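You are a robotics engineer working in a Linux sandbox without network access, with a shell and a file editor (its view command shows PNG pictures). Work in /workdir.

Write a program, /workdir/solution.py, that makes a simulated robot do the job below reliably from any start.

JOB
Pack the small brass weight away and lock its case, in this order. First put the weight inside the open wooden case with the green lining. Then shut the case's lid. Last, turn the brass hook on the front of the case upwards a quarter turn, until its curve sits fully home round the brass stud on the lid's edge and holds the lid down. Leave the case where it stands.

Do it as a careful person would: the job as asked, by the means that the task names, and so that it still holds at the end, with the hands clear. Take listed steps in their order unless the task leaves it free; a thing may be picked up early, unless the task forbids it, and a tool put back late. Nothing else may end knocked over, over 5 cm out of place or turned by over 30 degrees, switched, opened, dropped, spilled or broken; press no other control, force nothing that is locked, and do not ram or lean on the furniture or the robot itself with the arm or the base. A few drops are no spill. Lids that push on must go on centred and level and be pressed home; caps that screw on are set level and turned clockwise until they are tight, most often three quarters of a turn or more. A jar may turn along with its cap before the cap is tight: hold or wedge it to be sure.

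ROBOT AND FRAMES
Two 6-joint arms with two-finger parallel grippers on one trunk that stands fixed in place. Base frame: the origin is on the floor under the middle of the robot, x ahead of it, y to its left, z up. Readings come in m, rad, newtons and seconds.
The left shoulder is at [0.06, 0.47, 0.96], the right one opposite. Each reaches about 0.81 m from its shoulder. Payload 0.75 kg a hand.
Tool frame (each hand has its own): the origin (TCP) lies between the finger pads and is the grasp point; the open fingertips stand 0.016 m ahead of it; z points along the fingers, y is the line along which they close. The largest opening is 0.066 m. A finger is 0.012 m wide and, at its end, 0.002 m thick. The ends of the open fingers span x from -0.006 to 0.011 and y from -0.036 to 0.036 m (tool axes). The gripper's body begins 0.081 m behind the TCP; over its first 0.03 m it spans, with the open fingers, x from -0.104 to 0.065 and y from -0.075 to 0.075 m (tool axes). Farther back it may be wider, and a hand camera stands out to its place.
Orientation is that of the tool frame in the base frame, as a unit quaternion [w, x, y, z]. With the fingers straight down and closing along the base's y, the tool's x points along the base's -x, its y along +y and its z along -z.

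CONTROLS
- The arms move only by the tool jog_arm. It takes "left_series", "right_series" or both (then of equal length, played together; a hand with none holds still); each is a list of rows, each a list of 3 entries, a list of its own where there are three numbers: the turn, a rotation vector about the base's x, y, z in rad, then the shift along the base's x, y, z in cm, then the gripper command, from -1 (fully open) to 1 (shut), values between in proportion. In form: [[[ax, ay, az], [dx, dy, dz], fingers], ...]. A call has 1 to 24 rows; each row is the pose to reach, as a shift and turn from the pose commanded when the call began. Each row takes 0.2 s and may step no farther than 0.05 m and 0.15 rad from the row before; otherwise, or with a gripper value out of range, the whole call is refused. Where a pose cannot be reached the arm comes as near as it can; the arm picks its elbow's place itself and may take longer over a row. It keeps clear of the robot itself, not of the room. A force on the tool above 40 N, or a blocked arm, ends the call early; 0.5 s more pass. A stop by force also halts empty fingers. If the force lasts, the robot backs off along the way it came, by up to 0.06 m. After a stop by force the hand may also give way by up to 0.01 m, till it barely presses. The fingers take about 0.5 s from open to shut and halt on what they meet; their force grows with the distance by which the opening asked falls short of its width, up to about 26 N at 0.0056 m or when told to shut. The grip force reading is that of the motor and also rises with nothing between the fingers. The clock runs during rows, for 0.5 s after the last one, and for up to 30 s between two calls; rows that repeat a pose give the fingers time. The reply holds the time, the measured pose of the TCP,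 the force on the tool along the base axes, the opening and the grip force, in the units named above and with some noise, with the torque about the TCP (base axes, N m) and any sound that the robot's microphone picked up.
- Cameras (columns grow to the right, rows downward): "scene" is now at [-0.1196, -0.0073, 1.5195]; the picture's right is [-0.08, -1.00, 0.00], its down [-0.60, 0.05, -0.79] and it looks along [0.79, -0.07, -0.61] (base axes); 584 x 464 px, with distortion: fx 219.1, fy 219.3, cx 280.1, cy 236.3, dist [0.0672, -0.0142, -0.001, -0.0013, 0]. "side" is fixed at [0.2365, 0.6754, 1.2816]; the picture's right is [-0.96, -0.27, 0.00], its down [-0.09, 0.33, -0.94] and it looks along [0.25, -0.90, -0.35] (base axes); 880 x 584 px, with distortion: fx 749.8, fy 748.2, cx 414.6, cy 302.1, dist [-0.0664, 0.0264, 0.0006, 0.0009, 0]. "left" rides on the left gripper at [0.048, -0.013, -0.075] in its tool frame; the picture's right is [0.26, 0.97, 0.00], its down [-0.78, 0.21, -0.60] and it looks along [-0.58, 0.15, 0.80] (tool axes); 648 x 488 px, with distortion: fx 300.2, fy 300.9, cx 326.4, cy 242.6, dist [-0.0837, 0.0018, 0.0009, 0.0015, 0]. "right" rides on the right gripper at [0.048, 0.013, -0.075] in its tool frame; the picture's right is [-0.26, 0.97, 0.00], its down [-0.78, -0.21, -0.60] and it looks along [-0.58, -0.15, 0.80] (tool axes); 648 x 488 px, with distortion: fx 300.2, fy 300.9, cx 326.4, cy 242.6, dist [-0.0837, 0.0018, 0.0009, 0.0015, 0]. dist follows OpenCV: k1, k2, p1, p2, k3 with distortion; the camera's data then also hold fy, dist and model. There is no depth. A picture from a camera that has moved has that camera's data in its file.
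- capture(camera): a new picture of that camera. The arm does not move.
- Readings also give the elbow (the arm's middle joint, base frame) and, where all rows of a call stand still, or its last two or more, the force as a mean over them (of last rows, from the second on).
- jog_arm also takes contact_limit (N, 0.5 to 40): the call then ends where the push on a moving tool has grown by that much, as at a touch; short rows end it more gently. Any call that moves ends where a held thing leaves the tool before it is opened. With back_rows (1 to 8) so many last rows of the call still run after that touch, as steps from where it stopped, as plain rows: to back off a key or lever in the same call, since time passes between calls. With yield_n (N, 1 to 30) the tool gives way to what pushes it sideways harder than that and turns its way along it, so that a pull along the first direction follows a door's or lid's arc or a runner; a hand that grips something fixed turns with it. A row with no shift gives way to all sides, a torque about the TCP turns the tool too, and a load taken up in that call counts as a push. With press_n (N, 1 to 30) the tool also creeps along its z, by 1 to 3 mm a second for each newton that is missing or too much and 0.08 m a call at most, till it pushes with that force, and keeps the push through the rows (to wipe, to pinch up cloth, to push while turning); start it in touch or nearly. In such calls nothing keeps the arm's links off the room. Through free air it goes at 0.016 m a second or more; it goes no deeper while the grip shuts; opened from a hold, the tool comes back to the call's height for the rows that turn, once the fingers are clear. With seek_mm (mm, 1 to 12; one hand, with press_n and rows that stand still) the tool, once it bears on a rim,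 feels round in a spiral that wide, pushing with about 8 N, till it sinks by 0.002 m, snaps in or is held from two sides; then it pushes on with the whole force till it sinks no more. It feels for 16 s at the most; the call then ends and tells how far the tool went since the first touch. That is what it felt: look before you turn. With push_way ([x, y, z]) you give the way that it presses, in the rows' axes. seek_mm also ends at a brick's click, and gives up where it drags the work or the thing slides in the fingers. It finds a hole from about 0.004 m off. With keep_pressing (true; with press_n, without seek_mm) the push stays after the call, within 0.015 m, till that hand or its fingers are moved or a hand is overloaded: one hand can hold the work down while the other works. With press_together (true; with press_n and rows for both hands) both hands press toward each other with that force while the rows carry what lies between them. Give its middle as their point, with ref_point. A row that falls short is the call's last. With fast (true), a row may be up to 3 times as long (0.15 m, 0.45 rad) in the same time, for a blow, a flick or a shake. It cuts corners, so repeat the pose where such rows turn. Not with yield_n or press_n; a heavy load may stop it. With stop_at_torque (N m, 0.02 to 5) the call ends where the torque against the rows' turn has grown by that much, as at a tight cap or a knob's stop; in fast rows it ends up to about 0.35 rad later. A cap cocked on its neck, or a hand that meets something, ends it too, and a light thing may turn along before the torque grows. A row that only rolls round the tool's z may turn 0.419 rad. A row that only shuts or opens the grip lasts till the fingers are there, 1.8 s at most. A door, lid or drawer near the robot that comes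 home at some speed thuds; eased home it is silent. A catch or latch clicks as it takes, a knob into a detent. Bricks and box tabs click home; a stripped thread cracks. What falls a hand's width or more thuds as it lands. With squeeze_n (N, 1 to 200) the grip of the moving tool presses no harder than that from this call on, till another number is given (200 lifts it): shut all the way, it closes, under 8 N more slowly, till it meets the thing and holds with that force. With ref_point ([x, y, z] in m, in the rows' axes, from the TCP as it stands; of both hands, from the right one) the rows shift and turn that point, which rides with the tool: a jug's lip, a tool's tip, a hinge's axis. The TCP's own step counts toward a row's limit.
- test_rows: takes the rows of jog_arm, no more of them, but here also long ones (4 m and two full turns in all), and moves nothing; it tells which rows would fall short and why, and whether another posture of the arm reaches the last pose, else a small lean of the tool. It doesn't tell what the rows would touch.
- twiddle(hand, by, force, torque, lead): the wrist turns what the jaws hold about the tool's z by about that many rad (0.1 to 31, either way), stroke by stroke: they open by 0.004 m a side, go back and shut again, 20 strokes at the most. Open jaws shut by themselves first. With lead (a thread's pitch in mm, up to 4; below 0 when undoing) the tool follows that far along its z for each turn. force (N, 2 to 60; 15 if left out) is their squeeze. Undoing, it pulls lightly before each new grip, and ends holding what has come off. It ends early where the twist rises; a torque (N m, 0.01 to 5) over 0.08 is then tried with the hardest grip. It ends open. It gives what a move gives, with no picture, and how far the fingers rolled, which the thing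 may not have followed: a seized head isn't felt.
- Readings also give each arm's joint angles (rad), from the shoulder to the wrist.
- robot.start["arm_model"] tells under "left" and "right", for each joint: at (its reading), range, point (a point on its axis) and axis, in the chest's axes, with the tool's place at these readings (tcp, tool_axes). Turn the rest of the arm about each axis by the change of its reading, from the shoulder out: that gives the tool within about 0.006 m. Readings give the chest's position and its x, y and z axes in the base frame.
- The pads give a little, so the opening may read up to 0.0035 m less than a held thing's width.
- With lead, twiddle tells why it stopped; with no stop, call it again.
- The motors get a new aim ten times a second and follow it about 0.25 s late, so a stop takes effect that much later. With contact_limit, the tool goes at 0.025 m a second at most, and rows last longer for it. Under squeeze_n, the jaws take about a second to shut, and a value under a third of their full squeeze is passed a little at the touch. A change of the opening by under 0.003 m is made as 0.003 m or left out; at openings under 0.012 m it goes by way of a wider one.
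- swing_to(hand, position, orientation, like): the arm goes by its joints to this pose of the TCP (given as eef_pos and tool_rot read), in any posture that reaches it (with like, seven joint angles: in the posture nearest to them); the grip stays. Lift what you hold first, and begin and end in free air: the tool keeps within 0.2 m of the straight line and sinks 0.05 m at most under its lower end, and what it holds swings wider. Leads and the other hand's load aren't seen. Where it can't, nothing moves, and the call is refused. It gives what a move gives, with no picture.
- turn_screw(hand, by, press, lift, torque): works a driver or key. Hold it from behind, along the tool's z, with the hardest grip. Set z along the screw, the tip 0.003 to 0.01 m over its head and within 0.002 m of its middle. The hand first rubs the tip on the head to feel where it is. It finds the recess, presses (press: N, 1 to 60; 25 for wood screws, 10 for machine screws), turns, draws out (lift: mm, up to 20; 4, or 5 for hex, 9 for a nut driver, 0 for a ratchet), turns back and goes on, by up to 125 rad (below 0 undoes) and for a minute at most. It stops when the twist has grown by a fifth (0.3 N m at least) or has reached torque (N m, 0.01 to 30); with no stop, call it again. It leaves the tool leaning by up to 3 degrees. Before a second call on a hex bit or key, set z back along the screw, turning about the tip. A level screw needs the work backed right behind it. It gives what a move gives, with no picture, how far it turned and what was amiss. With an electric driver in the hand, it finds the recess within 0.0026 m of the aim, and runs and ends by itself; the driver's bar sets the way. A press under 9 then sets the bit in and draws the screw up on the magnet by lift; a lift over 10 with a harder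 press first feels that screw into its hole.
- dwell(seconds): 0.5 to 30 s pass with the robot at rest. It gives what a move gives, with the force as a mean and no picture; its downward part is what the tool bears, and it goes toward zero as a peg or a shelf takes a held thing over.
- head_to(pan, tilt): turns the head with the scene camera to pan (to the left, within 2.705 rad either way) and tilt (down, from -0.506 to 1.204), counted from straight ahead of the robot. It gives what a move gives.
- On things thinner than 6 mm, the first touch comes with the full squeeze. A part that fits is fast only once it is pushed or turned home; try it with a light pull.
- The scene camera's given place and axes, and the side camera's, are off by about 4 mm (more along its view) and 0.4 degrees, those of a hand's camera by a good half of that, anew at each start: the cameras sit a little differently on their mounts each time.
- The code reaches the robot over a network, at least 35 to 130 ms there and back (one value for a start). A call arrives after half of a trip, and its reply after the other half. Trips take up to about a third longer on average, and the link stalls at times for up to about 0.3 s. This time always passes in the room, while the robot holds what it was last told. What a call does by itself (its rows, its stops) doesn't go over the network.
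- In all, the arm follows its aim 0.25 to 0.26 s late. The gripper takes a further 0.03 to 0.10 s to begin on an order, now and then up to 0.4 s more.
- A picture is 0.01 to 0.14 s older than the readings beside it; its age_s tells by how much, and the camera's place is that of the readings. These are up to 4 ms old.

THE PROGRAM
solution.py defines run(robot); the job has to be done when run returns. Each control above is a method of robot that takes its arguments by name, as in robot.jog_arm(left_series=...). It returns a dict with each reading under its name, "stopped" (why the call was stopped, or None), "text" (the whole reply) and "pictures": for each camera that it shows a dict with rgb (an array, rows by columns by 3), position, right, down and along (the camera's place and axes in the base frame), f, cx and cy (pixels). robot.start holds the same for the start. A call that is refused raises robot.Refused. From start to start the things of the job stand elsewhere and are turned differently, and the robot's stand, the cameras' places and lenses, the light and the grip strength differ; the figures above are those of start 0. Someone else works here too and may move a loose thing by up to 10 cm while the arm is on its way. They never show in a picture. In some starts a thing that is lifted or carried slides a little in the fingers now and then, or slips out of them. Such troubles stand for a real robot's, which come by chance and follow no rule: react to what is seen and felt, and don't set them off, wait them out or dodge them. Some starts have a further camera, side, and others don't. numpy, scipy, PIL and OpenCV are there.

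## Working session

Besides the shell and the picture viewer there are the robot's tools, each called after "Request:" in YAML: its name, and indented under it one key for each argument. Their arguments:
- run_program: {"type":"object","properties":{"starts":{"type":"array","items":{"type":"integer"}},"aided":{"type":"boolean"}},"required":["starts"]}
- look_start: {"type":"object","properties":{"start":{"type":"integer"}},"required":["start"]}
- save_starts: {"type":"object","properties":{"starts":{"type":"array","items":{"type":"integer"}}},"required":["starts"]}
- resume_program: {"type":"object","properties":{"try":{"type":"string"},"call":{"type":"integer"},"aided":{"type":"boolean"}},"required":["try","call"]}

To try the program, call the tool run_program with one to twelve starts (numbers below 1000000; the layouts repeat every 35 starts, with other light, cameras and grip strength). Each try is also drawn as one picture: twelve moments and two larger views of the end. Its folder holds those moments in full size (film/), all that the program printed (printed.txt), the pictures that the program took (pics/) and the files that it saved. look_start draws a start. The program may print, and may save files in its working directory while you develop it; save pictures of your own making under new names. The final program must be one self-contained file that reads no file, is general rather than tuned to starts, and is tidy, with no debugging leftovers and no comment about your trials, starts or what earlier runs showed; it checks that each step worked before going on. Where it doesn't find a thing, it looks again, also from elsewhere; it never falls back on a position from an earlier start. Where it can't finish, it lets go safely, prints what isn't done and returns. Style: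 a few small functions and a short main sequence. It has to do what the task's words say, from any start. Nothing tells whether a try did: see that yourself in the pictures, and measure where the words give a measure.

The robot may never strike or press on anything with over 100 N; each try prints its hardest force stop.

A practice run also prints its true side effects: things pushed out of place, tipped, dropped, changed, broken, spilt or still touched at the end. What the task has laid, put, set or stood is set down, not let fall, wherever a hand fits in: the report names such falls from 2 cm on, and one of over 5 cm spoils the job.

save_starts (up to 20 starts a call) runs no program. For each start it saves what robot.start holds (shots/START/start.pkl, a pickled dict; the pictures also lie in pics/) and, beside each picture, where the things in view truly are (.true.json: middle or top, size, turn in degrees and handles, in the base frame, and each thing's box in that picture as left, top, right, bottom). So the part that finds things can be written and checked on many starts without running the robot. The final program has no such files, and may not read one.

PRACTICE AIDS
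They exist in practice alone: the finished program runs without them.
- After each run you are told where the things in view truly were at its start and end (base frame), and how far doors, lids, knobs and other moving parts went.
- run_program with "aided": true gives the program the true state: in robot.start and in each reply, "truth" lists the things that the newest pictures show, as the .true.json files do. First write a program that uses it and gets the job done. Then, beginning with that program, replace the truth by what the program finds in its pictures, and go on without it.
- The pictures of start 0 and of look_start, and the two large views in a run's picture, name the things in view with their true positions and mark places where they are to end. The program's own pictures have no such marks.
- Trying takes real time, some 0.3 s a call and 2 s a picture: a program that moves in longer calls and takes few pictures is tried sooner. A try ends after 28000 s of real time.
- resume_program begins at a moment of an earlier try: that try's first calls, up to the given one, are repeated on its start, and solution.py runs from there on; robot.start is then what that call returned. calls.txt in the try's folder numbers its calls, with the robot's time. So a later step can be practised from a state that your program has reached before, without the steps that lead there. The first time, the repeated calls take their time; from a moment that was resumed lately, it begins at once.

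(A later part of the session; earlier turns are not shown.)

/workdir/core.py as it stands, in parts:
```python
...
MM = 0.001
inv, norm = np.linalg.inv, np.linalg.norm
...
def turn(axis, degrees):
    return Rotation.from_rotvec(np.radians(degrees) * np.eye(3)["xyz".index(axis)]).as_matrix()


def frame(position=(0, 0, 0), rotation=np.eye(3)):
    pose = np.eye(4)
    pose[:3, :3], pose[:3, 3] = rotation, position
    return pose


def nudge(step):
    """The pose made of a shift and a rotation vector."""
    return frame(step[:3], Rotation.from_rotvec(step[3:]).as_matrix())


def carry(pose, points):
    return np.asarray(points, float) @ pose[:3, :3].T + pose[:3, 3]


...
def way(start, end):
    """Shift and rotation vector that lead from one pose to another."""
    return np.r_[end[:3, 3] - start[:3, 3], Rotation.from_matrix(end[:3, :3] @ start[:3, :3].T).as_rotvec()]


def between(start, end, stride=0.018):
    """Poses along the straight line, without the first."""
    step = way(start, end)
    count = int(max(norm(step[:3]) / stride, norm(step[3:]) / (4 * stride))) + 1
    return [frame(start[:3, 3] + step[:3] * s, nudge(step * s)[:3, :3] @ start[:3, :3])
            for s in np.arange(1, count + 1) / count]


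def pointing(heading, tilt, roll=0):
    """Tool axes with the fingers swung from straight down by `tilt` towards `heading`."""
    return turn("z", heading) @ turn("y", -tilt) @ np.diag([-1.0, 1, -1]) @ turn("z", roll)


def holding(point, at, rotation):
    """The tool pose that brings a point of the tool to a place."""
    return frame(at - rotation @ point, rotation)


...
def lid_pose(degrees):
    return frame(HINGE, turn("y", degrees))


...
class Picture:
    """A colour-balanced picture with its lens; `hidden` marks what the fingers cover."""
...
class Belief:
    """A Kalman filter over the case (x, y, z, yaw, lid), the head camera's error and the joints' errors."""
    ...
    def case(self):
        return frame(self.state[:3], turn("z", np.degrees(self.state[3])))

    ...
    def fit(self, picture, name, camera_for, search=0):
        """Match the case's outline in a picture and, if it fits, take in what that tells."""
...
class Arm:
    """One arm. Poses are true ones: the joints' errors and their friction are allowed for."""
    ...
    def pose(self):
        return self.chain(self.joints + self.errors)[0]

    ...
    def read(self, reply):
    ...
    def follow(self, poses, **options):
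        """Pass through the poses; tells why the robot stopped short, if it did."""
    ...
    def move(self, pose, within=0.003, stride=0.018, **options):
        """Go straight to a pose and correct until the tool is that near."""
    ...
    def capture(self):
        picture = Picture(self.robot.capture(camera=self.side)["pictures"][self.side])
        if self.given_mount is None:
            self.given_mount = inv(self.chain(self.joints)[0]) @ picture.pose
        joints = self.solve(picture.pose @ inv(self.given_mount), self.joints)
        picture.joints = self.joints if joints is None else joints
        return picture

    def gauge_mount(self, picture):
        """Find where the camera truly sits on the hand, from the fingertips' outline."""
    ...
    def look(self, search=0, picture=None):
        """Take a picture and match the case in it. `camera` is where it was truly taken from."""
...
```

View /workdir/v/a.png

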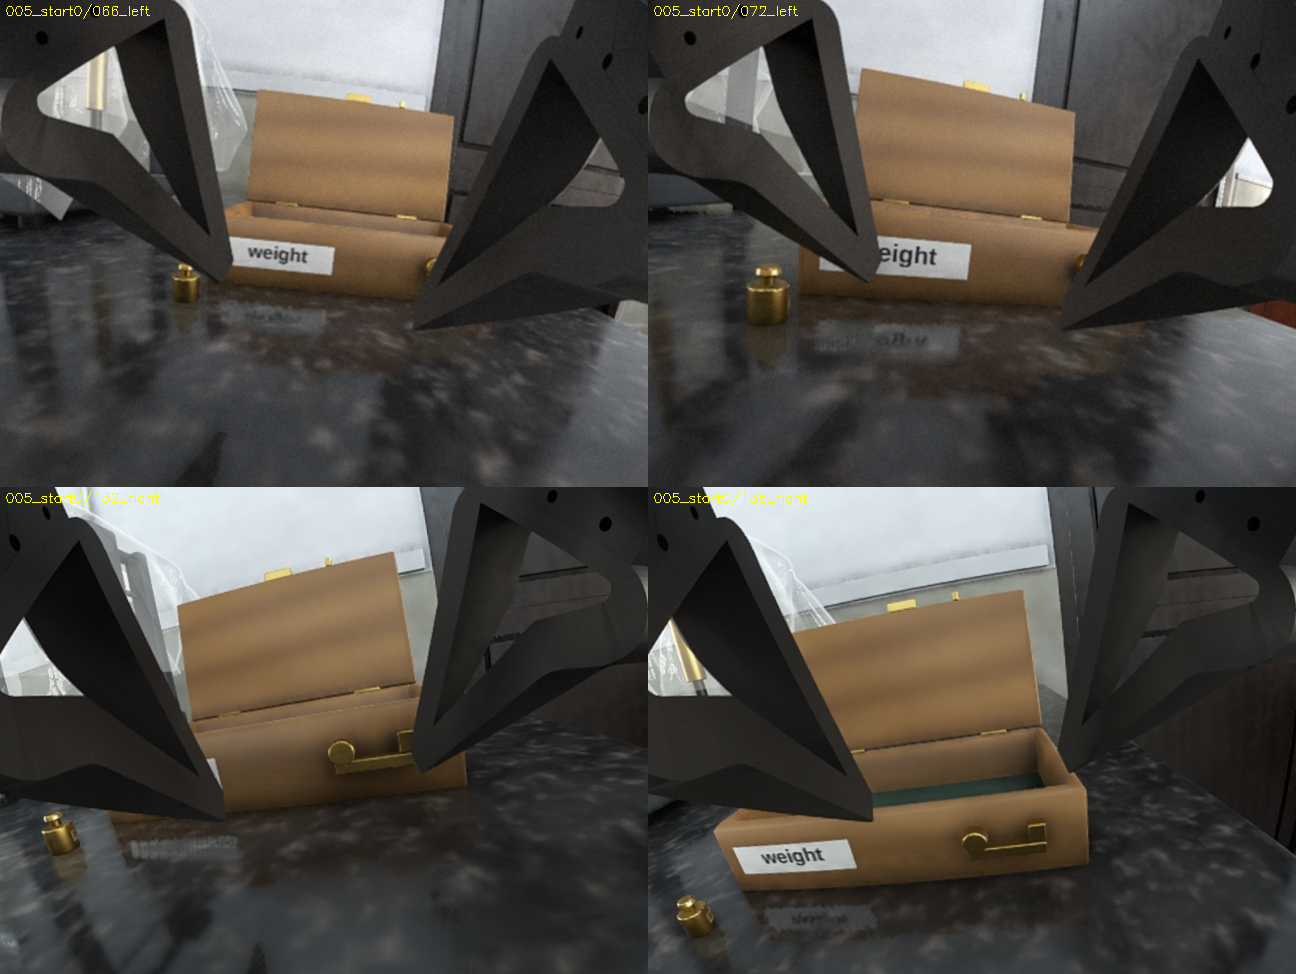

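```bash
cd /workdir; cat > lay.py <<'EOF'
from core import *
import json,glob,pickle
def layout(s):
    T={}
    for f in glob.glob(f'/workdir/shots/{s}/pics/*.true.json'):
        for t in json.load(open(f))['things']: T[t['name']]=t
    c=T['weight case']; 
    ax=T['weight case lid']['axis']; yaw=np.degrees(np.arctan2(-ax[0],ax[1]))
    C=frame(np.array(c['centre'])-[0,0,.022],turn('z',yaw))
    w=np.array(T['20 gram weight']['centre'])-[0,0,.010] if '20 gram weight' in T else None
    m=np.array(T['travelling microscope screw drum']['pivot']) if 'travelling microscope screw drum' in T else None
    return C,yaw,w,m
if __name__=='__main__':
    np.set_printoptions(precision=0,suppress=True,linewidth=170)
    SH={'l':np.array([.06,.47,.96]),'r':np.array([.06,-.47,.96])}
    for s in range(35):
        C,yaw,w,m=layout(s)
        L=C@lid_pose(100)
        f=lambda p,h:int(1000*norm(p-SH[h]))
        tab=carry(L,[-.114,0,.005]); hk=carry(C,[-.058,-.07,.026])
        print(s,C[:2,3]*1e3,round(yaw),'tab',f(tab,'l'),f(tab,'r'),'corner',f(carry(L,[-.1,.1,.014]),'l'),f(carry(L,[-.1,-.1,.014]),'r'),'hook',f(hk,'l'),f(hk,'r'),'w',None if w is None else carry(inv(C),w)[:2]*1e3,f(w,'l'),f(w,'r'),'m',None if m is None else carry(inv(C),m)[:2]*1e3)
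EOF
python3 lay.py
```

```text
0 [550.  50.] 0 tab 709 772 corner 659 713 hook 658 629 w [-84. 101.] 527 750 m [ 10. 318.]
1 [550. 100.] 0 tab 680 807 corner 636 744 hook 622 666 w [ 41. 142.] 588 894 m [ 10. 318.]
2 [508.  -4.] 12 tab 699 714 corner 626 674 hook 691 565 w [-40. 178.] 496 742 m [125. 354.]
3 [600. -75.] 4 tab 822 739 corner 759 701 hook 792 589 w [-93. 272.] 523 794 m [ -9. 445.]
4 [570.  44.] -9 tab 735 774 corner 700 705 hook 661 638 w [-181.   35.] 507 677 m [-54. 269.]
5 [486. -33.] 7 tab 706 676 corner 635 630 hook 697 528 w [-76. 112.] 535 643 m [119. 338.]
6 [560.  -1.] 6 tab 742 752 corner 679 707 hook 713 603 w [-80. 201.] 498 778 m [ 41. 367.]
7 [566.  93.] -11 tab 705 802 corner 678 727 hook 621 672 w [-145.  112.] 466 807 m [-68. 318.]
8 [ 501. -113.] 6 tab 776 637 corner 701 601 hook 770 488 w [-40. 225.] 534 696 m [106. 422.]
9 [494. -97.] -12 tab 777 625 corner 726 561 hook 726 488 w [-83. 139.] 573 658 m [-18. 420.]
10 [ 624. -118.] -5 tab 877 731 corner 825 686 hook 826 582 w [-188.   88.] 628 606 m [-89. 279.]
11 [476. -26.] 0 tab 702 667 corner 640 609 hook 674 524 w [-89. 107.] 519 650 m [ 84. 344.]
12 [478. -34.] 9 tab 700 670 corner 625 627 hook 696 522 w [ 12. 152.] 548 722 m [145. 384.]
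13 [547. 146.] -7 tab 658 830 corner 630 755 hook 577 700 w [-129.   87.] 444 814 m [-20. 272.]
14 [550.  50.] 0 tab 709 772 corner 659 713 hook 658 629 w [-61. 135.] 526 790 m [ 10. 318.]
15 [596.  24.] 14 tab 748 801 corner 679 769 hook 730 651 w [-134.   74.] 573 667 m [ 51. 342.]
16 [489.  -9.] -7 tab 706 680 corner 657 612 hook 656 545 w [-50. 147.] 527 739 m [ 71. 390.]
17 [550.  50.] 0 tab 709 772 corner 659 713 hook 658 629 w [-122.   79.] 513 711 m [ 10. 318.]
18 [491. -70.] -5 tab 749 646 corner 690 588 hook 713 504 w [-55. 216.] 518 742 m [ 34. 442.]
19 [446.  92.] -14 tab 611 715 corner 579 629 hook 539 602 w [114. 138.] 605 860 m [ 44. 295.]
20 [557. -33.] -6 tab 771 719 corner 722 661 hook 717 577 w [-104.   64.] 596 658 m [-27. 300.]
21 [565.  30.] 10 tab 724 778 corner 660 736 hook 698 629 w [-90.  85.] 557 705 m [ 44. 285.]
22 [585.  82.] -3 tab 722 816 corner 683 752 hook 654 676 w [-148.   80.] 497 754 m [-45. 334.]
23 [467.  51.] 12 tab 631 725 corner 560 676 hook 624 578 w [157. 121.] 608 865 m [168. 339.]
24 [550. 100.] 0 tab 680 807 corner 636 744 hook 622 666 w [-79.  97.] 505 791 m [ 10. 318.]
25 [527. -40.] -10 tab 757 687 corner 712 620 hook 698 550 w [-145.  142.] 502 699 m [-41. 407.]
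26 [522. -21.] 1 tab 731 706 corner 671 653 hook 698 560 w [-89.  60.] 581 638 m [ 45. 338.]
27 [ 602. -100.] -6 tab 849 720 corner 798 671 hook 797 573 w [-228.  114.] 553 611 m [-68. 262.]
28 [468. -47.] -9 tab 720 638 corner 667 571 hook 675 504 w [-63. 143.] 529 690 m [ 29. 424.]
29 [550.  50.] 0 tab 709 772 corner 659 713 hook 658 629 w [-86.  29.] 572 690 m [ 10. 318.]
30 [440. -47.] 13 tab 678 637 corner 595 597 hook 693 488 w [  8. 225.] 461 734 m [213. 376.]
31 [599. 131.] -10 tab 712 852 corner 691 777 hook 620 722 w [-192.   78.] 443 807 m [-90. 275.]
32 [517.  99.] -9 tab 660 774 corner 626 698 hook 587 645 w [-97.  21.] 507 713 m [  2. 272.]
33 [584. -36.] -2 tab 790 743 corner 737 692 hook 742 596 w [-127.  101.] 576 680 m [-33. 303.]
34 [582. -74.] -12 tab 822 711 corner 780 649 hook 755 570 w [-127.   35.] 639 620 m [-93. 330.]
```

```bash
cd /workdir; cat > exp.py <<'EOF'
"dev helpers"
from core import *
import pickle
np.set_printoptions(precision=1,suppress=True,linewidth=170)
def truth(robot,cam='side',say=True):
    r=robot.capture(camera=cam); T={t['name']:t for t in r.get('truth',[])}
    g=lambda n,k:T.get(n,{}).get(k)
    if say: print('   TRUE lid',g('weight case lid','now'),'hook',g('weight case hook','now'),'case',g('weight case','centre'),g('weight case','yaw'),g('weight case','tilt'),'w',g('20 gram weight','centre'),g('20 gram weight','tilt'))
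    return T
def setup(robot):
    B=Belief([.5,0,.85]); A={h:Arm(robot,h,B) for h in ('left','right')}
    for h,sg in (('left',1),('right',-1)): A[h].move(frame([.25,.3*sg,1.1],pointing(-20*sg,0)),.02,.03)
    p=Picture(robot.capture(camera='scene')['pictures']['scene']); print('scene',B.fit(p,'scene',lambda e:p.pose@nudge(e),200),B.state[:4]*1e3)
    return B,A['left'],A['right']
def calib(A,views=(((-160,60,120),25,-15),((-100,50,90),40,-15),((-120,90,90),35,-35))):
    sg=1 if A.side=='left' else -1
    for i,(p,t,h) in enumerate(views):
        A.move(A.belief.case@frame(np.array(p)*[1,sg,1]*MM,pointing(h*sg,t)),.01)
        pic=A.capture(); g=A.gauge_mount(pic); A.look(0 if i else 80,pic); print('view',g,pic.matched,A.belief.state[:5]*1e3)
def where(A,target=None):
    P=inv(A.belief.case)@A.pose
    print(A.side,'at',P[:3,3]*1e3,'' if target is None else way(target,A.pose)[:3]*1e3,'F',A.force,'w',round(A.width*1e3,1))
EOF
cat > solution.py <<'EOF'
import sys; sys.path.insert(0,'/workdir')
from exp import *
def run(robot):
    B,L,R=setup(robot); calib(R)
    C=B.case
    base=frame(np.array([70,-82,131])*MM,pointing(60,75))
    def at(lid,back=0):
        T=lid_pose(lid)@inv(lid_pose(100))@base
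        T[:3,:3]=turn('y',(lid-100)*.7)@base[:3,:3]
        return C@T@frame([0,0,-back])
    R.move(C@frame([-.06,-.15,.14],pointing(40,60)),.01)
    R.move(at(100,.06)); where(R,at(100,.06)); truth(robot)
    R.move(at(100)); where(R,at(100)); truth(robot); R.capture()
    for lid in (90,80,70,60):
        print(lid,R.follow([at(lid+5),at(lid)])); where(R,at(lid)); truth(robot)
    R.capture()
    print(R.follow([at(65),at(70)])); where(R,at(70)); truth(robot)
EOF
```

```text
(no output)
```

Request:
run_program:
  starts: [0]
  aided: true

```text
start 0: the program ran to its end; ended at 29 s after 29 calls; force stops 0; side effects: weight case lid is still touched; weight case lid does not stay where it was left; picture: runs/006_start0/film.png
truly, at the start (base frame, m): 20 gram weight middle [0.466, 0.151, 0.86], turned 46.0 degrees; weight case middle [0.55, 0.05, 0.872], turned -90.0 degrees; weight case lid middle [0.622, 0.05, 0.947], turned to 100.0 degrees (shut 0.0, open 100.0); weight case hook middle [0.491, -0.008, 0.873], turned to 90.0 degrees (shut 0.0, open 90.0); travelling microscope screw drum middle [0.554, 0.368, 1.12], turned to 0.0 degrees (shut 0.0, open 3600.0)
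truly, at the end (base frame, m): 20 gram weight middle [0.466, 0.151, 0.86], turned 46.0 degrees; weight case middle [0.55, 0.051, 0.872], turned -90.0 degrees; weight case lid middle [0.579, 0.051, 0.943], turned to 53.4 degrees (shut 0.0, open 100.0); weight case hook middle [0.492, -0.008, 0.873], turned to 90.0 degrees (shut 0.0, open 90.0); travelling microscope screw drum middle [0.554, 0.368, 1.12], turned to 0.0 degrees (shut 0.0, open 3600.0); microscope bench third top drawer middle [0.539, 0.109, 0.678], slid to 0.0 (shut 0.0, open 0.37)
truly, parts that move: weight case lid turns from 0 (shut) to 100 (open) degrees: 100 at the start, 53.3 to 100 on the way, 53.4 at the end; weight case hook turns from 0 (shut) to 90 (open) degrees: 90 at the start, 90 to 90 on the way, 90 at the end; travelling microscope screw drum turns from 0 (shut) to 3600 (open) degrees: 0 at the start, 0 to 0 on the way, 0 at the end; microscope bench third top drawer slides from 0 (shut) to 370 (open) mm: 0 at the start, 0 to 0 on the way, 0 at the end; microscope bench third upper drawer slides from 0 (shut) to 370 (open) mm: 0 at the start, 0 to 0 on the way, 0 at the end
scene True [553.4  54.3 854.9  -2.6]
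view False True [ 548.1   48.8  851.4   -2.  1744.9]
view True True [ 548.1   49.3  848.2   -2.5 1743.2]
view True True [ 548.4   48.8  848.4   -1.2 1744.2]
right at [  41.1 -134.4  146.9] [ 0.1 -2.2  0.3] F [-15.5 -10.2   2.6] w 66.0
   TRUE lid 100.0 hook 90.0 case [0.55, 0.05, 0.872] -90.0 0 w [0.466, 0.151, 0.86] 0
right at [ 69.7 -82.1 128.9] [-0.3 -0.1 -2.1] F [-19.1 -12.6   2.8] w 66.0
   TRUE lid 100.0 hook 90.0 case [0.55, 0.05, 0.872] -90.0 0 w [0.466, 0.151, 0.86] 0
90 None
right at [ 57.5 -81.6 120.7] [  2.8   0.4 -11.6] F [21.8 12.  -7.8] w 66.0
   TRUE lid 98.9 hook 90.0 case [0.55, 0.05, 0.872] -90.0 0 w [0.466, 0.151, 0.86] 0
80 None
right at [ 41.3 -83.  131.4] [ 1.9 -1.1  0.5] F [20.9 12.5 -6.2] w 66.0
   TRUE lid 88.1 hook 90.0 case [0.55, 0.05, 0.872] -90.0 0 w [0.466, 0.151, 0.86] 0
70 None
right at [ 24.4 -82.8 129.5] [-0.1 -0.8  2.7] F [18.2 10.2 -7.7] w 66.0
   TRUE lid 77.3 hook 90.0 case [0.55, 0.05, 0.872] -90.0 0 w [0.466, 0.151, 0.86] 0
60 None
right at [  9.  -82.3 125.7] [-1.6 -0.3  5.4] F [7.9 3.6 2.5] w 66.0
   TRUE lid 67.6 hook 90.0 case [0.55, 0.05, 0.872] -90.0 0 w [0.466, 0.151, 0.86] 0
None
right at [ 20.6 -80.  128.2] [-3.8  2.   1.4] F [-6.8 -4.1 -6.5] w 66.0
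   TRUE lid 53.4 hook 90.0 case [0.55, 0.051, 0.872] -90.0 0 w [0.466, 0.151, 0.86] 0
```

View /workdir/runs/006_start0/film.png

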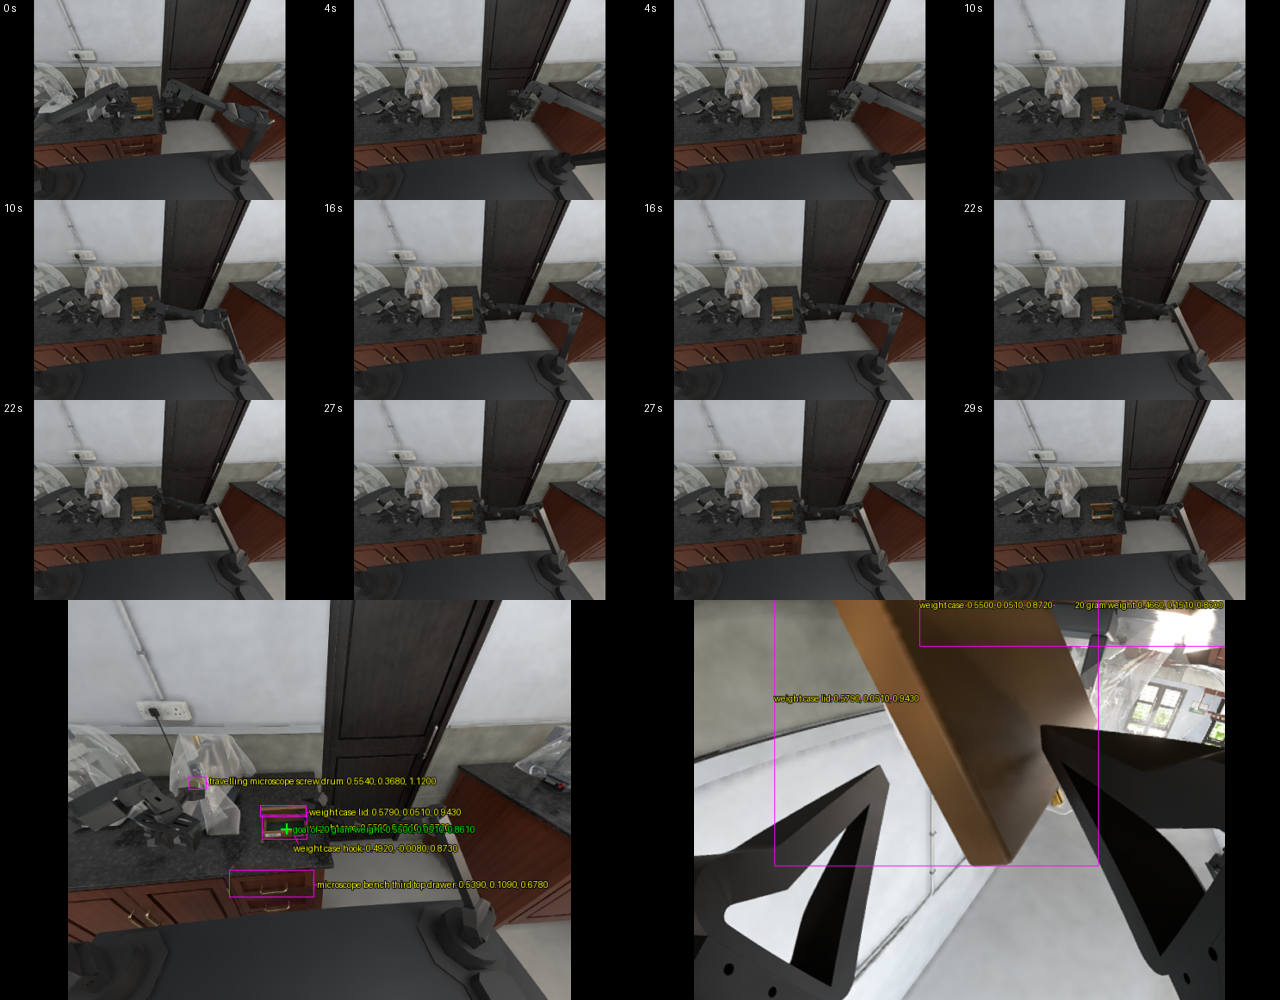

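```bash
cd /workdir; ls runs/006_start0/pics runs/006_start0/film; cat runs/006_start0/calls.txt | cut -c1-200 | tail -30
```

```text
runs/006_start0/film:
00_0s.png
01_4s.png
02_4s.png
03_10s.png
04_10s.png
05_16s.png
06_16s.png
07_22s.png
08_22s.png
09_27s.png
10_27s.png
11_29s.png

runs/006_start0/pics:
000_left.json
000_left.png
000_right.json
000_right.png
000_scene.json
000_scene.png
000_side.json
000_side.png
003_scene.json
003_scene.png
007_right.json
007_right.png
009_right.json
009_right.png
011_right.json
011_right.png
017_side.json
017_side.png
020_side.json
020_side.png
021_right.json
021_right.png
023_side.json
023_side.png
025_side.json
025_side.png
027_side.json
027_side.png
029_side.json
029_side.png
030_right.json
030_right.png
033_side.json
033_side.png
1 2.0 s jog_arm
2 4.2 s jog_arm
3 4.2 s capture
4 9.2 s jog_arm
5 10.1 s jog_arm
6 10.2 s capture
7 11.9 s jog_arm
8 12.0 s capture
9 13.8 s jog_arm
10 13.9 s capture
11 16.2 s jog_arm
12 17.0 s jog_arm
13 19.9 s jog_arm
14 20.8 s jog_arm
15 20.9 s capture
16 22.4 s jog_arm
17 22.5 s capture
18 22.5 s capture
19 23.7 s jog_arm
20 23.7 s capture
21 24.9 s jog_arm
22 25.0 s capture
23 26.1 s jog_arm
24 26.2 s capture
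25 27.4 s jog_arm
26 27.4 s capture
27 27.4 s capture
28 28.6 s jog_arm
29 28.7 s capture
```

```bash
cd /workdir
cat > t2.py <<'EOF'
from exp import *
for roll in (90,-90): print(roll,pointing(0,60,roll).T)
EOF
python3 t2.py
cat > solution.py <<'EOF'
import sys; sys.path.insert(0,'/workdir')
from exp import *
def run(robot):
    B,L,R=setup(robot); calib(R)
    C=B.case
    R0=pointing(60,75); R1=pointing(60,62,-90)
    tip=lambda s:np.array([.005,s*R.opening/2,.016])
    def rot(lid): return nudge(way(frame(rotation=R0),frame(rotation=R1))*(100-lid)/100)[:3,:3]@R0
    def far(lid,gap=0,over=14): return C@holding(tip(-1),carry(lid_pose(lid),np.array([-88,-100+over,14+gap+8])*MM),rot(lid))
    def near(lid,over): return C@holding(tip(1),carry(lid_pose(lid),np.array([-88,-100+over,0])*MM),rot(lid))
    R.move(C@frame([-.06,-.15,.14],pointing(40,60)),.01)
    R.move(far(100,10)@frame([0,0,-.06])); R.move(far(100,10)); where(R,far(100,10)); truth(robot)
    print(R.follow([far(a) for a in range(100,54,-5)])); where(R,far(55)); truth(robot)
    print(R.follow([near(a,ov) for a,ov in ((40,38),(35,34),(30,30),(25,26),(20,22),(15,20),(10,18))])); where(R,near(10,18)); truth(robot); R.capture()
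    T=C@holding(tip(1),np.array([-33,-84,51])*MM,R1)
    R.move(T,.002); where(R,T); truth(robot); R.capture()
    for k in (8,16,24,40):
        T2=frame(C[:3,:3]@[-.5*k*MM,-.87*k*MM,0])@T
        R.follow(between(R.pose,T2,.003)); where(R,T2); truth(robot)
    RH=pointing(-8,60,-90)
    def hook(x,u,v): return C@holding(np.array([0,.033,.016]),HOOK_PIVOT+np.array([-x,-u,v])*MM,RH)
    R.move(frame([-.04,0,.05])@R.pose,.01)
    R.move(hook(60,20,30),.01); p=R.capture(); B.state[4]=0; R.look(0,p); print(p.matched,B.debug['share'],B.state[:5]*1e3); C=B.case
    R.move(hook(25,20,-14),.002); p=R.look(); print(p.matched,B.debug['share'],B.state[:5]*1e3); C=B.case
    T=hook(12,20,-17); R.move(T,.001); where(R,T);p=R.look(); print(p.matched,B.debug['share'],B.state[:5]*1e3); C=B.case
    T=hook(1.5,20,-17); R.move(T,.001); where(R,T); truth(robot); R.capture()
    for th in (10,25,40,55,70,85,92):
        t=np.radians(th); r=21
        T=hook(1.5,r*np.cos(t)+10*np.sin(t),r*np.sin(t)-10*np.cos(t)); print(th,R.follow(between(R.pose,T,.003))); where(R,T); truth(robot); R.capture()
    R.move(hook(8,20,21)); R.move(hook(60,20,30),.01); truth(robot); R.capture()
EOF
```

```text
90 [[-0.   1.  -0. ]
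 [ 0.5  0.   0.9]
 [ 0.9  0.  -0.5]]
-90 [[-0.  -1.  -0. ]
 [-0.5  0.  -0.9]
 [ 0.9  0.  -0.5]]
```

Request:
run_program:
  starts: [0]
  aided: true

```text
start 0: the program crashed; ended at 29 s after 25 calls; force stops 0; side effects: none; picture: runs/007_start0/film.png
truly, at the start (base frame, m): 20 gram weight middle [0.466, 0.151, 0.86], turned 46.0 degrees; weight case middle [0.55, 0.05, 0.872], turned -90.0 degrees; weight case lid middle [0.622, 0.05, 0.947], turned to 100.0 degrees (shut 0.0, open 100.0); weight case hook middle [0.491, -0.008, 0.873], turned to 90.0 degrees (shut 0.0, open 90.0); travelling microscope screw drum middle [0.554, 0.368, 1.12], turned to 0.0 degrees (shut 0.0, open 3600.0)
truly, at the end (base frame, m): 20 gram weight middle [0.466, 0.151, 0.86], turned 46.0 degrees; weight case middle [0.558, 0.062, 0.872], turned -83.0 degrees; weight case lid middle [0.616, 0.069, 0.95], turned to 85.3 degrees (shut 0.0, open 100.0); weight case hook middle [0.507, -0.003, 0.873], turned to 90.0 degrees (shut 0.0, open 90.0); travelling microscope screw drum middle [0.554, 0.368, 1.12], turned to 0.0 degrees (shut 0.0, open 3600.0); microscope bench third top drawer middle [0.539, 0.109, 0.678], slid to 0.0 (shut 0.0, open 0.37)
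truly, parts that move: weight case lid turns from 0 (shut) to 100 (open) degrees: 100 at the start, 85.3 to 100 on the way, 85.3 at the end; weight case hook turns from 0 (shut) to 90 (open) degrees: 90 at the start, 90 to 90 on the way, 90 at the end; travelling microscope screw drum turns from 0 (shut) to 3600 (open) degrees: 0 at the start, 0 to 0 on the way, 0 at the end; microscope bench third top drawer slides from 0 (shut) to 370 (open) mm: 0 at the start, 0 to 0 on the way, 0 at the end; microscope bench third upper drawer slides from 0 (shut) to 370 (open) mm: 0 at the start, 0 to 0 on the way, 0 at the end
scene True [553.3  54.3 854.9  -2.8]
view False True [ 548.    48.8  851.3   -2.1 1745.6]
view True True [ 547.8   49.5  848.3   -3.5 1745.9]
view True True [ 548.4   48.8  848.8   -1.2 1746.8]
right at [ 66.4 -81.8 133.7] [ 0.3 -0.1 -0.4] F [17.7  5.5 -2.6] w 66.0
   TRUE lid 100.0 hook 90.0 case [0.559, 0.056, 0.872] -83.0 0 w [0.466, 0.151, 0.86] 0
None
right at [-17.5 -86.2 111.2] [-5.   5.4 -7.2] F [14.9  9.9 -8.3] w 66.0
   TRUE lid 85.3 hook 90.0 case [0.558, 0.062, 0.872] -83.0 0 w [0.466, 0.151, 0.86] 0
Traceback (most recent call last):
  File "solution.py", line 14, in run
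    print(R.follow([near(a,ov) for a,ov in ((40,38),(35,34),(30,30),(25,26),(20,22),(15,20),(10,18))])); where(R,near(10,18)); truth(robot); R.capture()
          ~~~~~~~~^^^^^^^^^^^^^^^^^^^^^^^^^^^^^^^^^^^^^^^^^^^^^^^^^^^^^^^^^^^^^^^^^^^^^^^^^^^^^^^^^^^^
  File "/workdir/core.py", line 393, in follow
    reply = self.send(aims[:22] + aims[:22][-1:], **options)
  File "/workdir/core.py", line 378, in send
    reply = self.robot.jog_arm(**{self.side + "_series": rows}, **options)
Refused: row 1 steps farther than a row can; nothing moved
```

View /workdir/runs/007_start0/film.png

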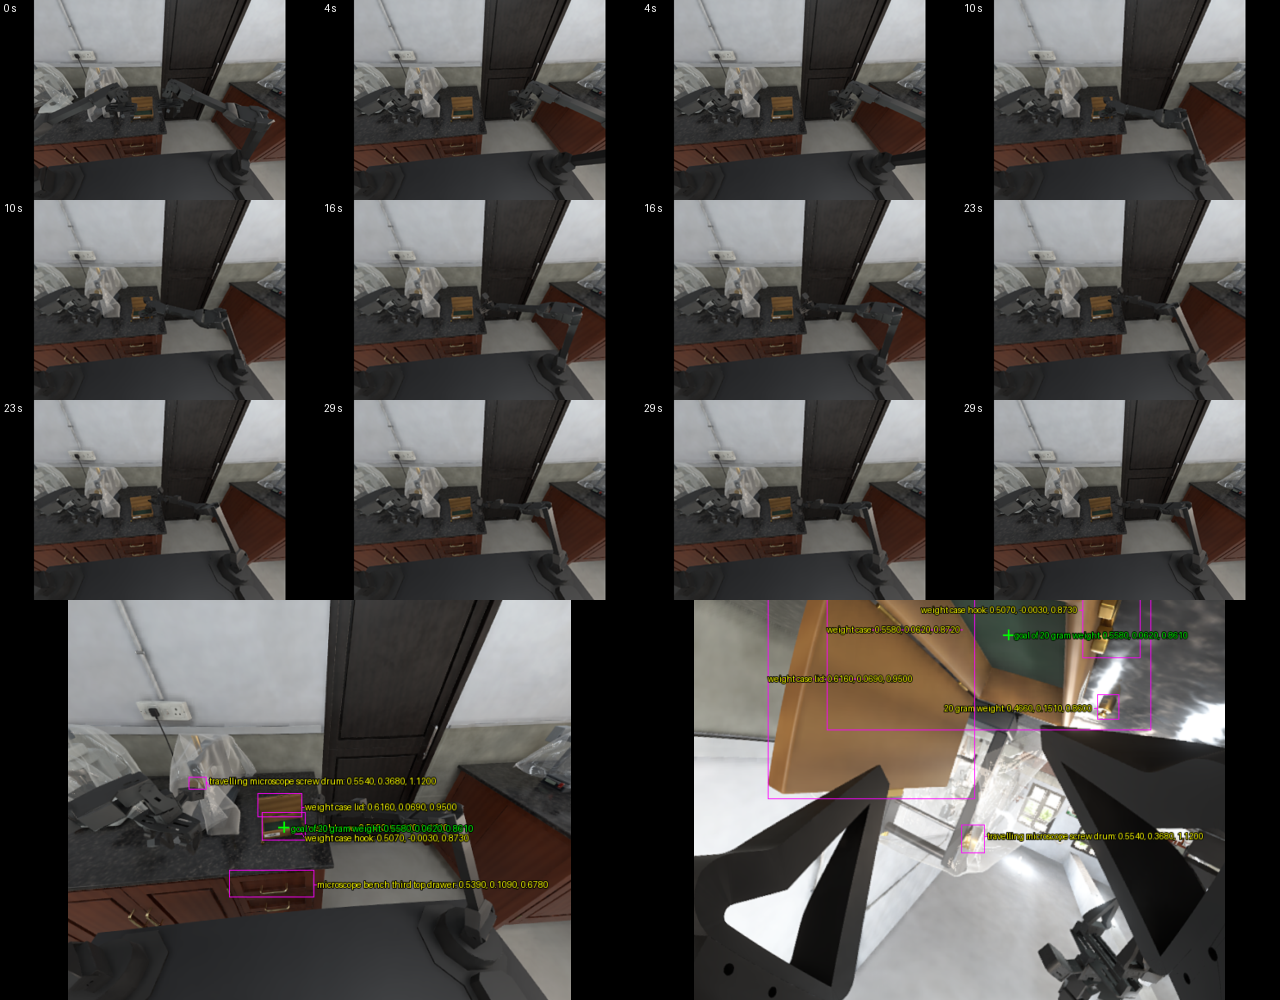

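```bash
cd /workdir; cat runs/007_start0/calls.txt | cut -c1-200 | tail -16; ls runs/007_start0/pics
```

```text
9 13.8 s jog_arm
10 13.9 s capture
11 16.0 s jog_arm
12 16.7 s jog_arm
13 17.5 s jog_arm
14 18.2 s jog_arm
15 19.1 s jog_arm
16 19.9 s jog_arm
17 20.7 s jog_arm
18 23.3 s jog_arm
19 24.2 s jog_arm
20 25.2 s jog_arm
21 26.1 s jog_arm
22 26.2 s capture
23 29.0 s jog_arm
24 29.0 s capture
000_left.json
000_left.png
000_right.json
000_right.png
000_scene.json
000_scene.png
000_side.json
000_side.png
003_scene.json
003_scene.png
007_right.json
007_right.png
009_right.json
009_right.png
011_right.json
011_right.png
025_side.json
025_side.png
028_side.json
028_side.png
```

```bash
cd /workdir; cat >> exp.py <<'EOF'
class Logged:
    "records calls"
    def __init__(s,robot): s._r=robot; s.start=robot.start; s.Refused=robot.Refused; s.log=[]; s.notes=[]
    def __getattr__(s,name):
        def call(**k):
            r=getattr(s._r,name)(**k); s.log.append((name,k,r)); return r
        return call
def logged(f):
    def run(robot):
        r=Logged(robot)
        try: f(r)
        finally: pickle.dump((r.start,r.log,r.notes),open('log.pkl','wb'))
    return run
_send=Arm.send
def send(self,aims,**k):
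    q0=self.joints.copy(); r=_send(self,aims,**k)
    if hasattr(self.robot,'notes'): self.robot.notes.append(('send',len(self.robot.log),self.side,q0,np.array(aims),self.joints.copy(),self.belief.state.copy(),self.pose))
    return r
Arm.send=send
EOF
sed -i 's/^def run(robot):/@logged\ndef run(robot):/' solution.py
python3 - <<'EOF'
import re
s=open('/workdir/solution.py').read()
s=s[:s.index("    print(R.follow([far(a)")]
open('/workdir/sol_a.py','w').write(open('/workdir/solution.py').read())
open('/workdir/solution.py','w').write(s)
EOF
cat > rd.py <<'EOF'
from exp import *
import sys
st,log,notes=pickle.load(open(sys.argv[1]+'/log.pkl','rb'))
a=int(sys.argv[2]) if len(sys.argv)>2 else 0; b=int(sys.argv[3]) if len(sys.argv)>3 else 9999
for n in notes:
    if n[0]=='send' and a<=n[1]<=b:
        _,i,side,q0,aims,q,state,pose=n; r=log[i-1][2]; C=frame(state[:3],turn('z',np.degrees(state[3])))
        print(i,side[0],len(aims),'%.1f'%r['time'],'q',np.round(np.degrees(q)).astype(int),'lag',np.round((aims[-1]-q)*1e3).astype(int),'at',(inv(C)@pose)[:3,3]*1e3,'F',np.round(r[side+'_wrist_force']).astype(int),r['stopped'] or '')
EOF
```

```text
(no output)
```

Request:
run_program:
  starts: [0]
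  aided: true

```text
start 0: the program ran to its end; ended at 26 s after 22 calls; force stops 0; side effects: weight case lid is still touched; picture: runs/008_start0/film.png
truly, at the start (base frame, m): 20 gram weight middle [0.466, 0.151, 0.86], turned 46.0 degrees; weight case middle [0.55, 0.05, 0.872], turned -90.0 degrees; weight case lid middle [0.622, 0.05, 0.947], turned to 100.0 degrees (shut 0.0, open 100.0); weight case hook middle [0.491, -0.008, 0.873], turned to 90.0 degrees (shut 0.0, open 90.0); travelling microscope screw drum middle [0.554, 0.368, 1.12], turned to 0.0 degrees (shut 0.0, open 3600.0)
truly, at the end (base frame, m): 20 gram weight middle [0.466, 0.151, 0.86], turned 46.0 degrees; weight case middle [0.559, 0.056, 0.872], turned -83.0 degrees; weight case lid middle [0.631, 0.065, 0.947], turned to 100.0 degrees (shut 0.0, open 100.0); weight case hook middle [0.507, -0.008, 0.873], turned to 90.0 degrees (shut 0.0, open 90.0); travelling microscope screw drum middle [0.554, 0.368, 1.12], turned to 0.0 degrees (shut 0.0, open 3600.0); microscope bench third top drawer middle [0.539, 0.109, 0.678], slid to 0.0 (shut 0.0, open 0.37); travelling microscope cover middle [0.732, 0.393, 1.06], its own corners [[0.981, 0.545, 0.85], [0.512, 0.555, 0.85], [0.509, 0.258, 0.877], [0.967, 0.309, 0.915]], 23% lying open
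truly, parts that move: weight case lid turns from 0 (shut) to 100 (open) degrees: 100 at the start, 100 to 100 on the way, 100 at the end; weight case hook turns from 0 (shut) to 90 (open) degrees: 90 at the start, 90 to 90 on the way, 90 at the end; travelling microscope screw drum turns from 0 (shut) to 3600 (open) degrees: 0 at the start, 0 to 0 on the way, 0 at the end; microscope bench third top drawer slides from 0 (shut) to 370 (open) mm: 0 at the start, 0 to 0 on the way, 0 at the end; microscope bench third upper drawer slides from 0 (shut) to 370 (open) mm: 0 at the start, 0 to 0 on the way, 0 at the end
scene True [553.3  54.3 854.8  -2.8]
view False True [ 548.    48.6  851.3   -2.  1745.3]
view True True [ 548.7   49.2  848.5   -1.2 1743.8]
view True True [ 548.9   48.8  848.7   -0.3 1744.8]
right at [ 68.1 -82.4 134.7] [ 2.  -0.6  0.7] F [12.8  3.9 -3.2] w 66.0
   TRUE lid 100.0 hook 90.0 case [0.559, 0.056, 0.872] -83.0 0 w [0.466, 0.151, 0.86] 0
```

```bash
cd /workdir; python3 rd.py runs/008_start0
```

```text
1 l 7 2.0 q [ 41 -19 101   0  98  21] lag [  9 -16  21 -10 -14   6] at [-248.5  301.1  254.4] F [ 9 -9  7] 
2 r 8 4.2 q [ 41 -19 102   1  98  21] lag [ 14 -15  17 -13 -14  13] at [-249.3 -301.2  253.5] F [ 8 10  9] 
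4 r 21 9.2 q [ 61  32  65 -19  67  50] lag [ -1  16 -40   1  18  -4] at [-163.7  -62.9  109.1] F [-10 -22  -5] 
5 r 2 10.1 q [ 61  32  63 -19  68  50] lag [-6 13 -9  8 10 -7] at [-160.8  -58.7  118. ] F [-11 -18  -6] 
7 r 5 11.9 q [ 59  35  70 -36  49  61] lag [ -1  19   9 -16  -3  14] at [-100.2  -49.2   91.9] F [1 4 7] 
9 r 6 13.9 q [ 53  25  87 -18  36  30] lag [  1 -30  12  -7  -2  -2] at [-118.6  -89.6   84. ] F [12 19 -2] 
11 r 8 16.1 q [ 42  14 104 -16   2  16] lag [  -5  -19   21 -774  -30  763] at [ -61.  -148.2  139.1] F [13 15 -3] 
12 r 8 16.8 q [ 42  14 104 -12   1  13] lag [ -244   335  -380  1986   541 -2207] at [ -59.8 -148.3  140.5] F [ 8 10 -1] 
13 r 8 17.6 q [ 42  14 104 -18   1  18] lag [ -244   335  -382  2081   544 -2303] at [ -59.5 -148.6  140.6] F [ 5  6 -4] 
14 r 8 18.4 q [ 42  14 104 -14   1  14] lag [ -243   336  -382  2020   545 -2240] at [ -59.5 -148.6  140.7] F [-1 -2 -5] 
15 r 8 19.1 q [ 42  14 104 -13   1  13] lag [ -243   336  -381  1989   544 -2210] at [ -59.3 -148.6  141. ] F [ 0 -1 -5] 
16 r 8 19.9 q [ 42  14 104  -9   1  10] lag [ -243   336  -379  1932   544 -2153] at [ -59.2 -148.3  141.6] F [-4 -5 -4] 
17 r 8 20.7 q [ 42  14 104 -10   1  10] lag [ -243   336  -375  1946   540 -2165] at [ -58.8 -148.   142.5] F [-4 -4 -4] 
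18 r 9 21.5 q [ 42  14 104  -3   1   3] lag [ -183   525  -660  1687   474 -1855] at [ -57.2 -146.5  146.3] F [-7 -6 -4] 
19 r 9 24.1 q [  30   44   66   95   30 -104] lag [ 12  13   3 -28 -25  16] at [ 69.9 -85.9 139.4] F [-20 -12   4] 
20 r 2 25.1 q [  31   44   66   94   29 -104] lag [ 14 -20  17  -5 -18   5] at [ 70.3 -85.5 137.1] F [ 5  0 -3] 
21 r 2 26.0 q [  31   44   66   93   28 -103] lag [  5 -20  15   5  -4  -4] at [ 68.1 -82.4 134.7] F [13  4 -3] 
```

```bash
cd /workdir; python3 -c "
import pickle
st,log,notes=pickle.load(open('runs/008_start0/log.pkl','rb'))
print(log[11][2]['text'][:1500]); print(log[11][2].keys()); print(log[11][1])
import numpy as np
print(np.round(st['arm_model']['right']['range'],2))
"
```

```text
time: 16.8
left_eef_pos: [0.251, 0.3022, 1.1042]
left_tool_rot: [0.001, 0.171, 0.985, -0.005]
left_wrist_force: [5.0, -4.3, 2.3]
left_torque: [0.2, 0.1, 0.02]
left_grip_width: 0.066
left_gripper_force: 0.0
left_joint angles: [0.716, -0.34, 0.0, 1.773, 0.007, 1.703, 0.372]
left_elbow: [0.0271, 0.4989, 1.2629]
right_eef_pos: [0.4854, -0.0932, 0.9911]
right_tool_rot: [0.467, -0.304, 0.811, 0.176]
right_wrist_force: [8.4, 10.4, -0.6]
right_torque: [-0.36, 0.28, -0.1]
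right_grip_width: 0.066
right_gripper_force: 0.0
right_joint angles: [0.728, 0.253, 0.0, 1.82, -0.248, 0.024, 0.251]
right_elbow: [0.159, -0.3819, 1.2359]
right hand out of reach, approached as far as the arm can: row 1 (row 1: the arm can't take that pose from this posture; short by 0.019 m and 0.035 rad)
right joints allow a turn about the tool's z of: [4.189, -3.665]
chest position: [0.0002, -0.0, 0.9602]
chest axes: [[1.0, 0.0, 0.0], [0.0, 1.0, 0.0], [0.0, 0.0, 1.0]]
head pan, tilt: [-0.084, 0.653]
dict_keys(['stopped', 'text', 'time', 'left_eef_pos', 'left_tool_rot', 'left_wrist_force', 'left_torque', 'left_grip_width', 'left_gripper_force', 'left_joint angles', 'left_elbow', 'right_eef_pos', 'right_tool_rot', 'right_wrist_force', 'right_torque', 'right_grip_width', 'right_gripper_force', 'right_joint angles', 'right_elbow', 'right hand out of reach, approached as far as the arm can', "right joints allow a turn about the tool's z of", 'chest position', 'chest axes', 'head pan, tilt', 'truth', 'pictures'])
{'right_series': [[[0.009776058145243748, -0.0019524719867202633, 0.042722832834710324], [1.6690017886771158, 0.335206968777757, -1.3747007134533584], -1.0], [[0.0391830605089619, -0.026638069510350686, 0.09267316245383632], [3.045514391511983, 0.5703614150879832, -1.286244519853208], -1.0], [[0.0690294010363474, -0.05186688504012584, 0.14249819352311321], [4.427848742321294, 0.8086471265511763, -1.187211497967866], -1.0], [[0.09896702623050603, -0.07728492635703443, 0.19217225021606554], [5.812590296778486, 1.0464908757212066, -1.0858245692689894], -1.0], [[0.12430287175538064, -0.10477298898247824, 0.24502883233575135], [7.1734826972044585, 1.2835386707109708, -1.0236294429201376], -1.0], [[0.15419154897693868, -0.1301033000902319, 0.2945079126458532], [8.557301335353918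, 1.521332871400205, -0.9281652350128788], -1.0], [[0.18523905694828746, -0.15410267356384677, 0.3430384970322876], [9.943760353604969, 1.758679286773801, -0.8316731798507893], -1.0], [[0.18523905694828746, -0.15410267356384677, 0.3430384970322876], [9.943760353604969, 1.758679286773801, -0.8316731798507893], -1.0]]}
[[-3.05  3.05]
 [-1.82  1.22]
 [ 0.    0.  ]
 [ 0.03  3.11]
 [-3.05  3.05]
 [-1.83  2.2 ]
 [-3.05  3.05]]
```

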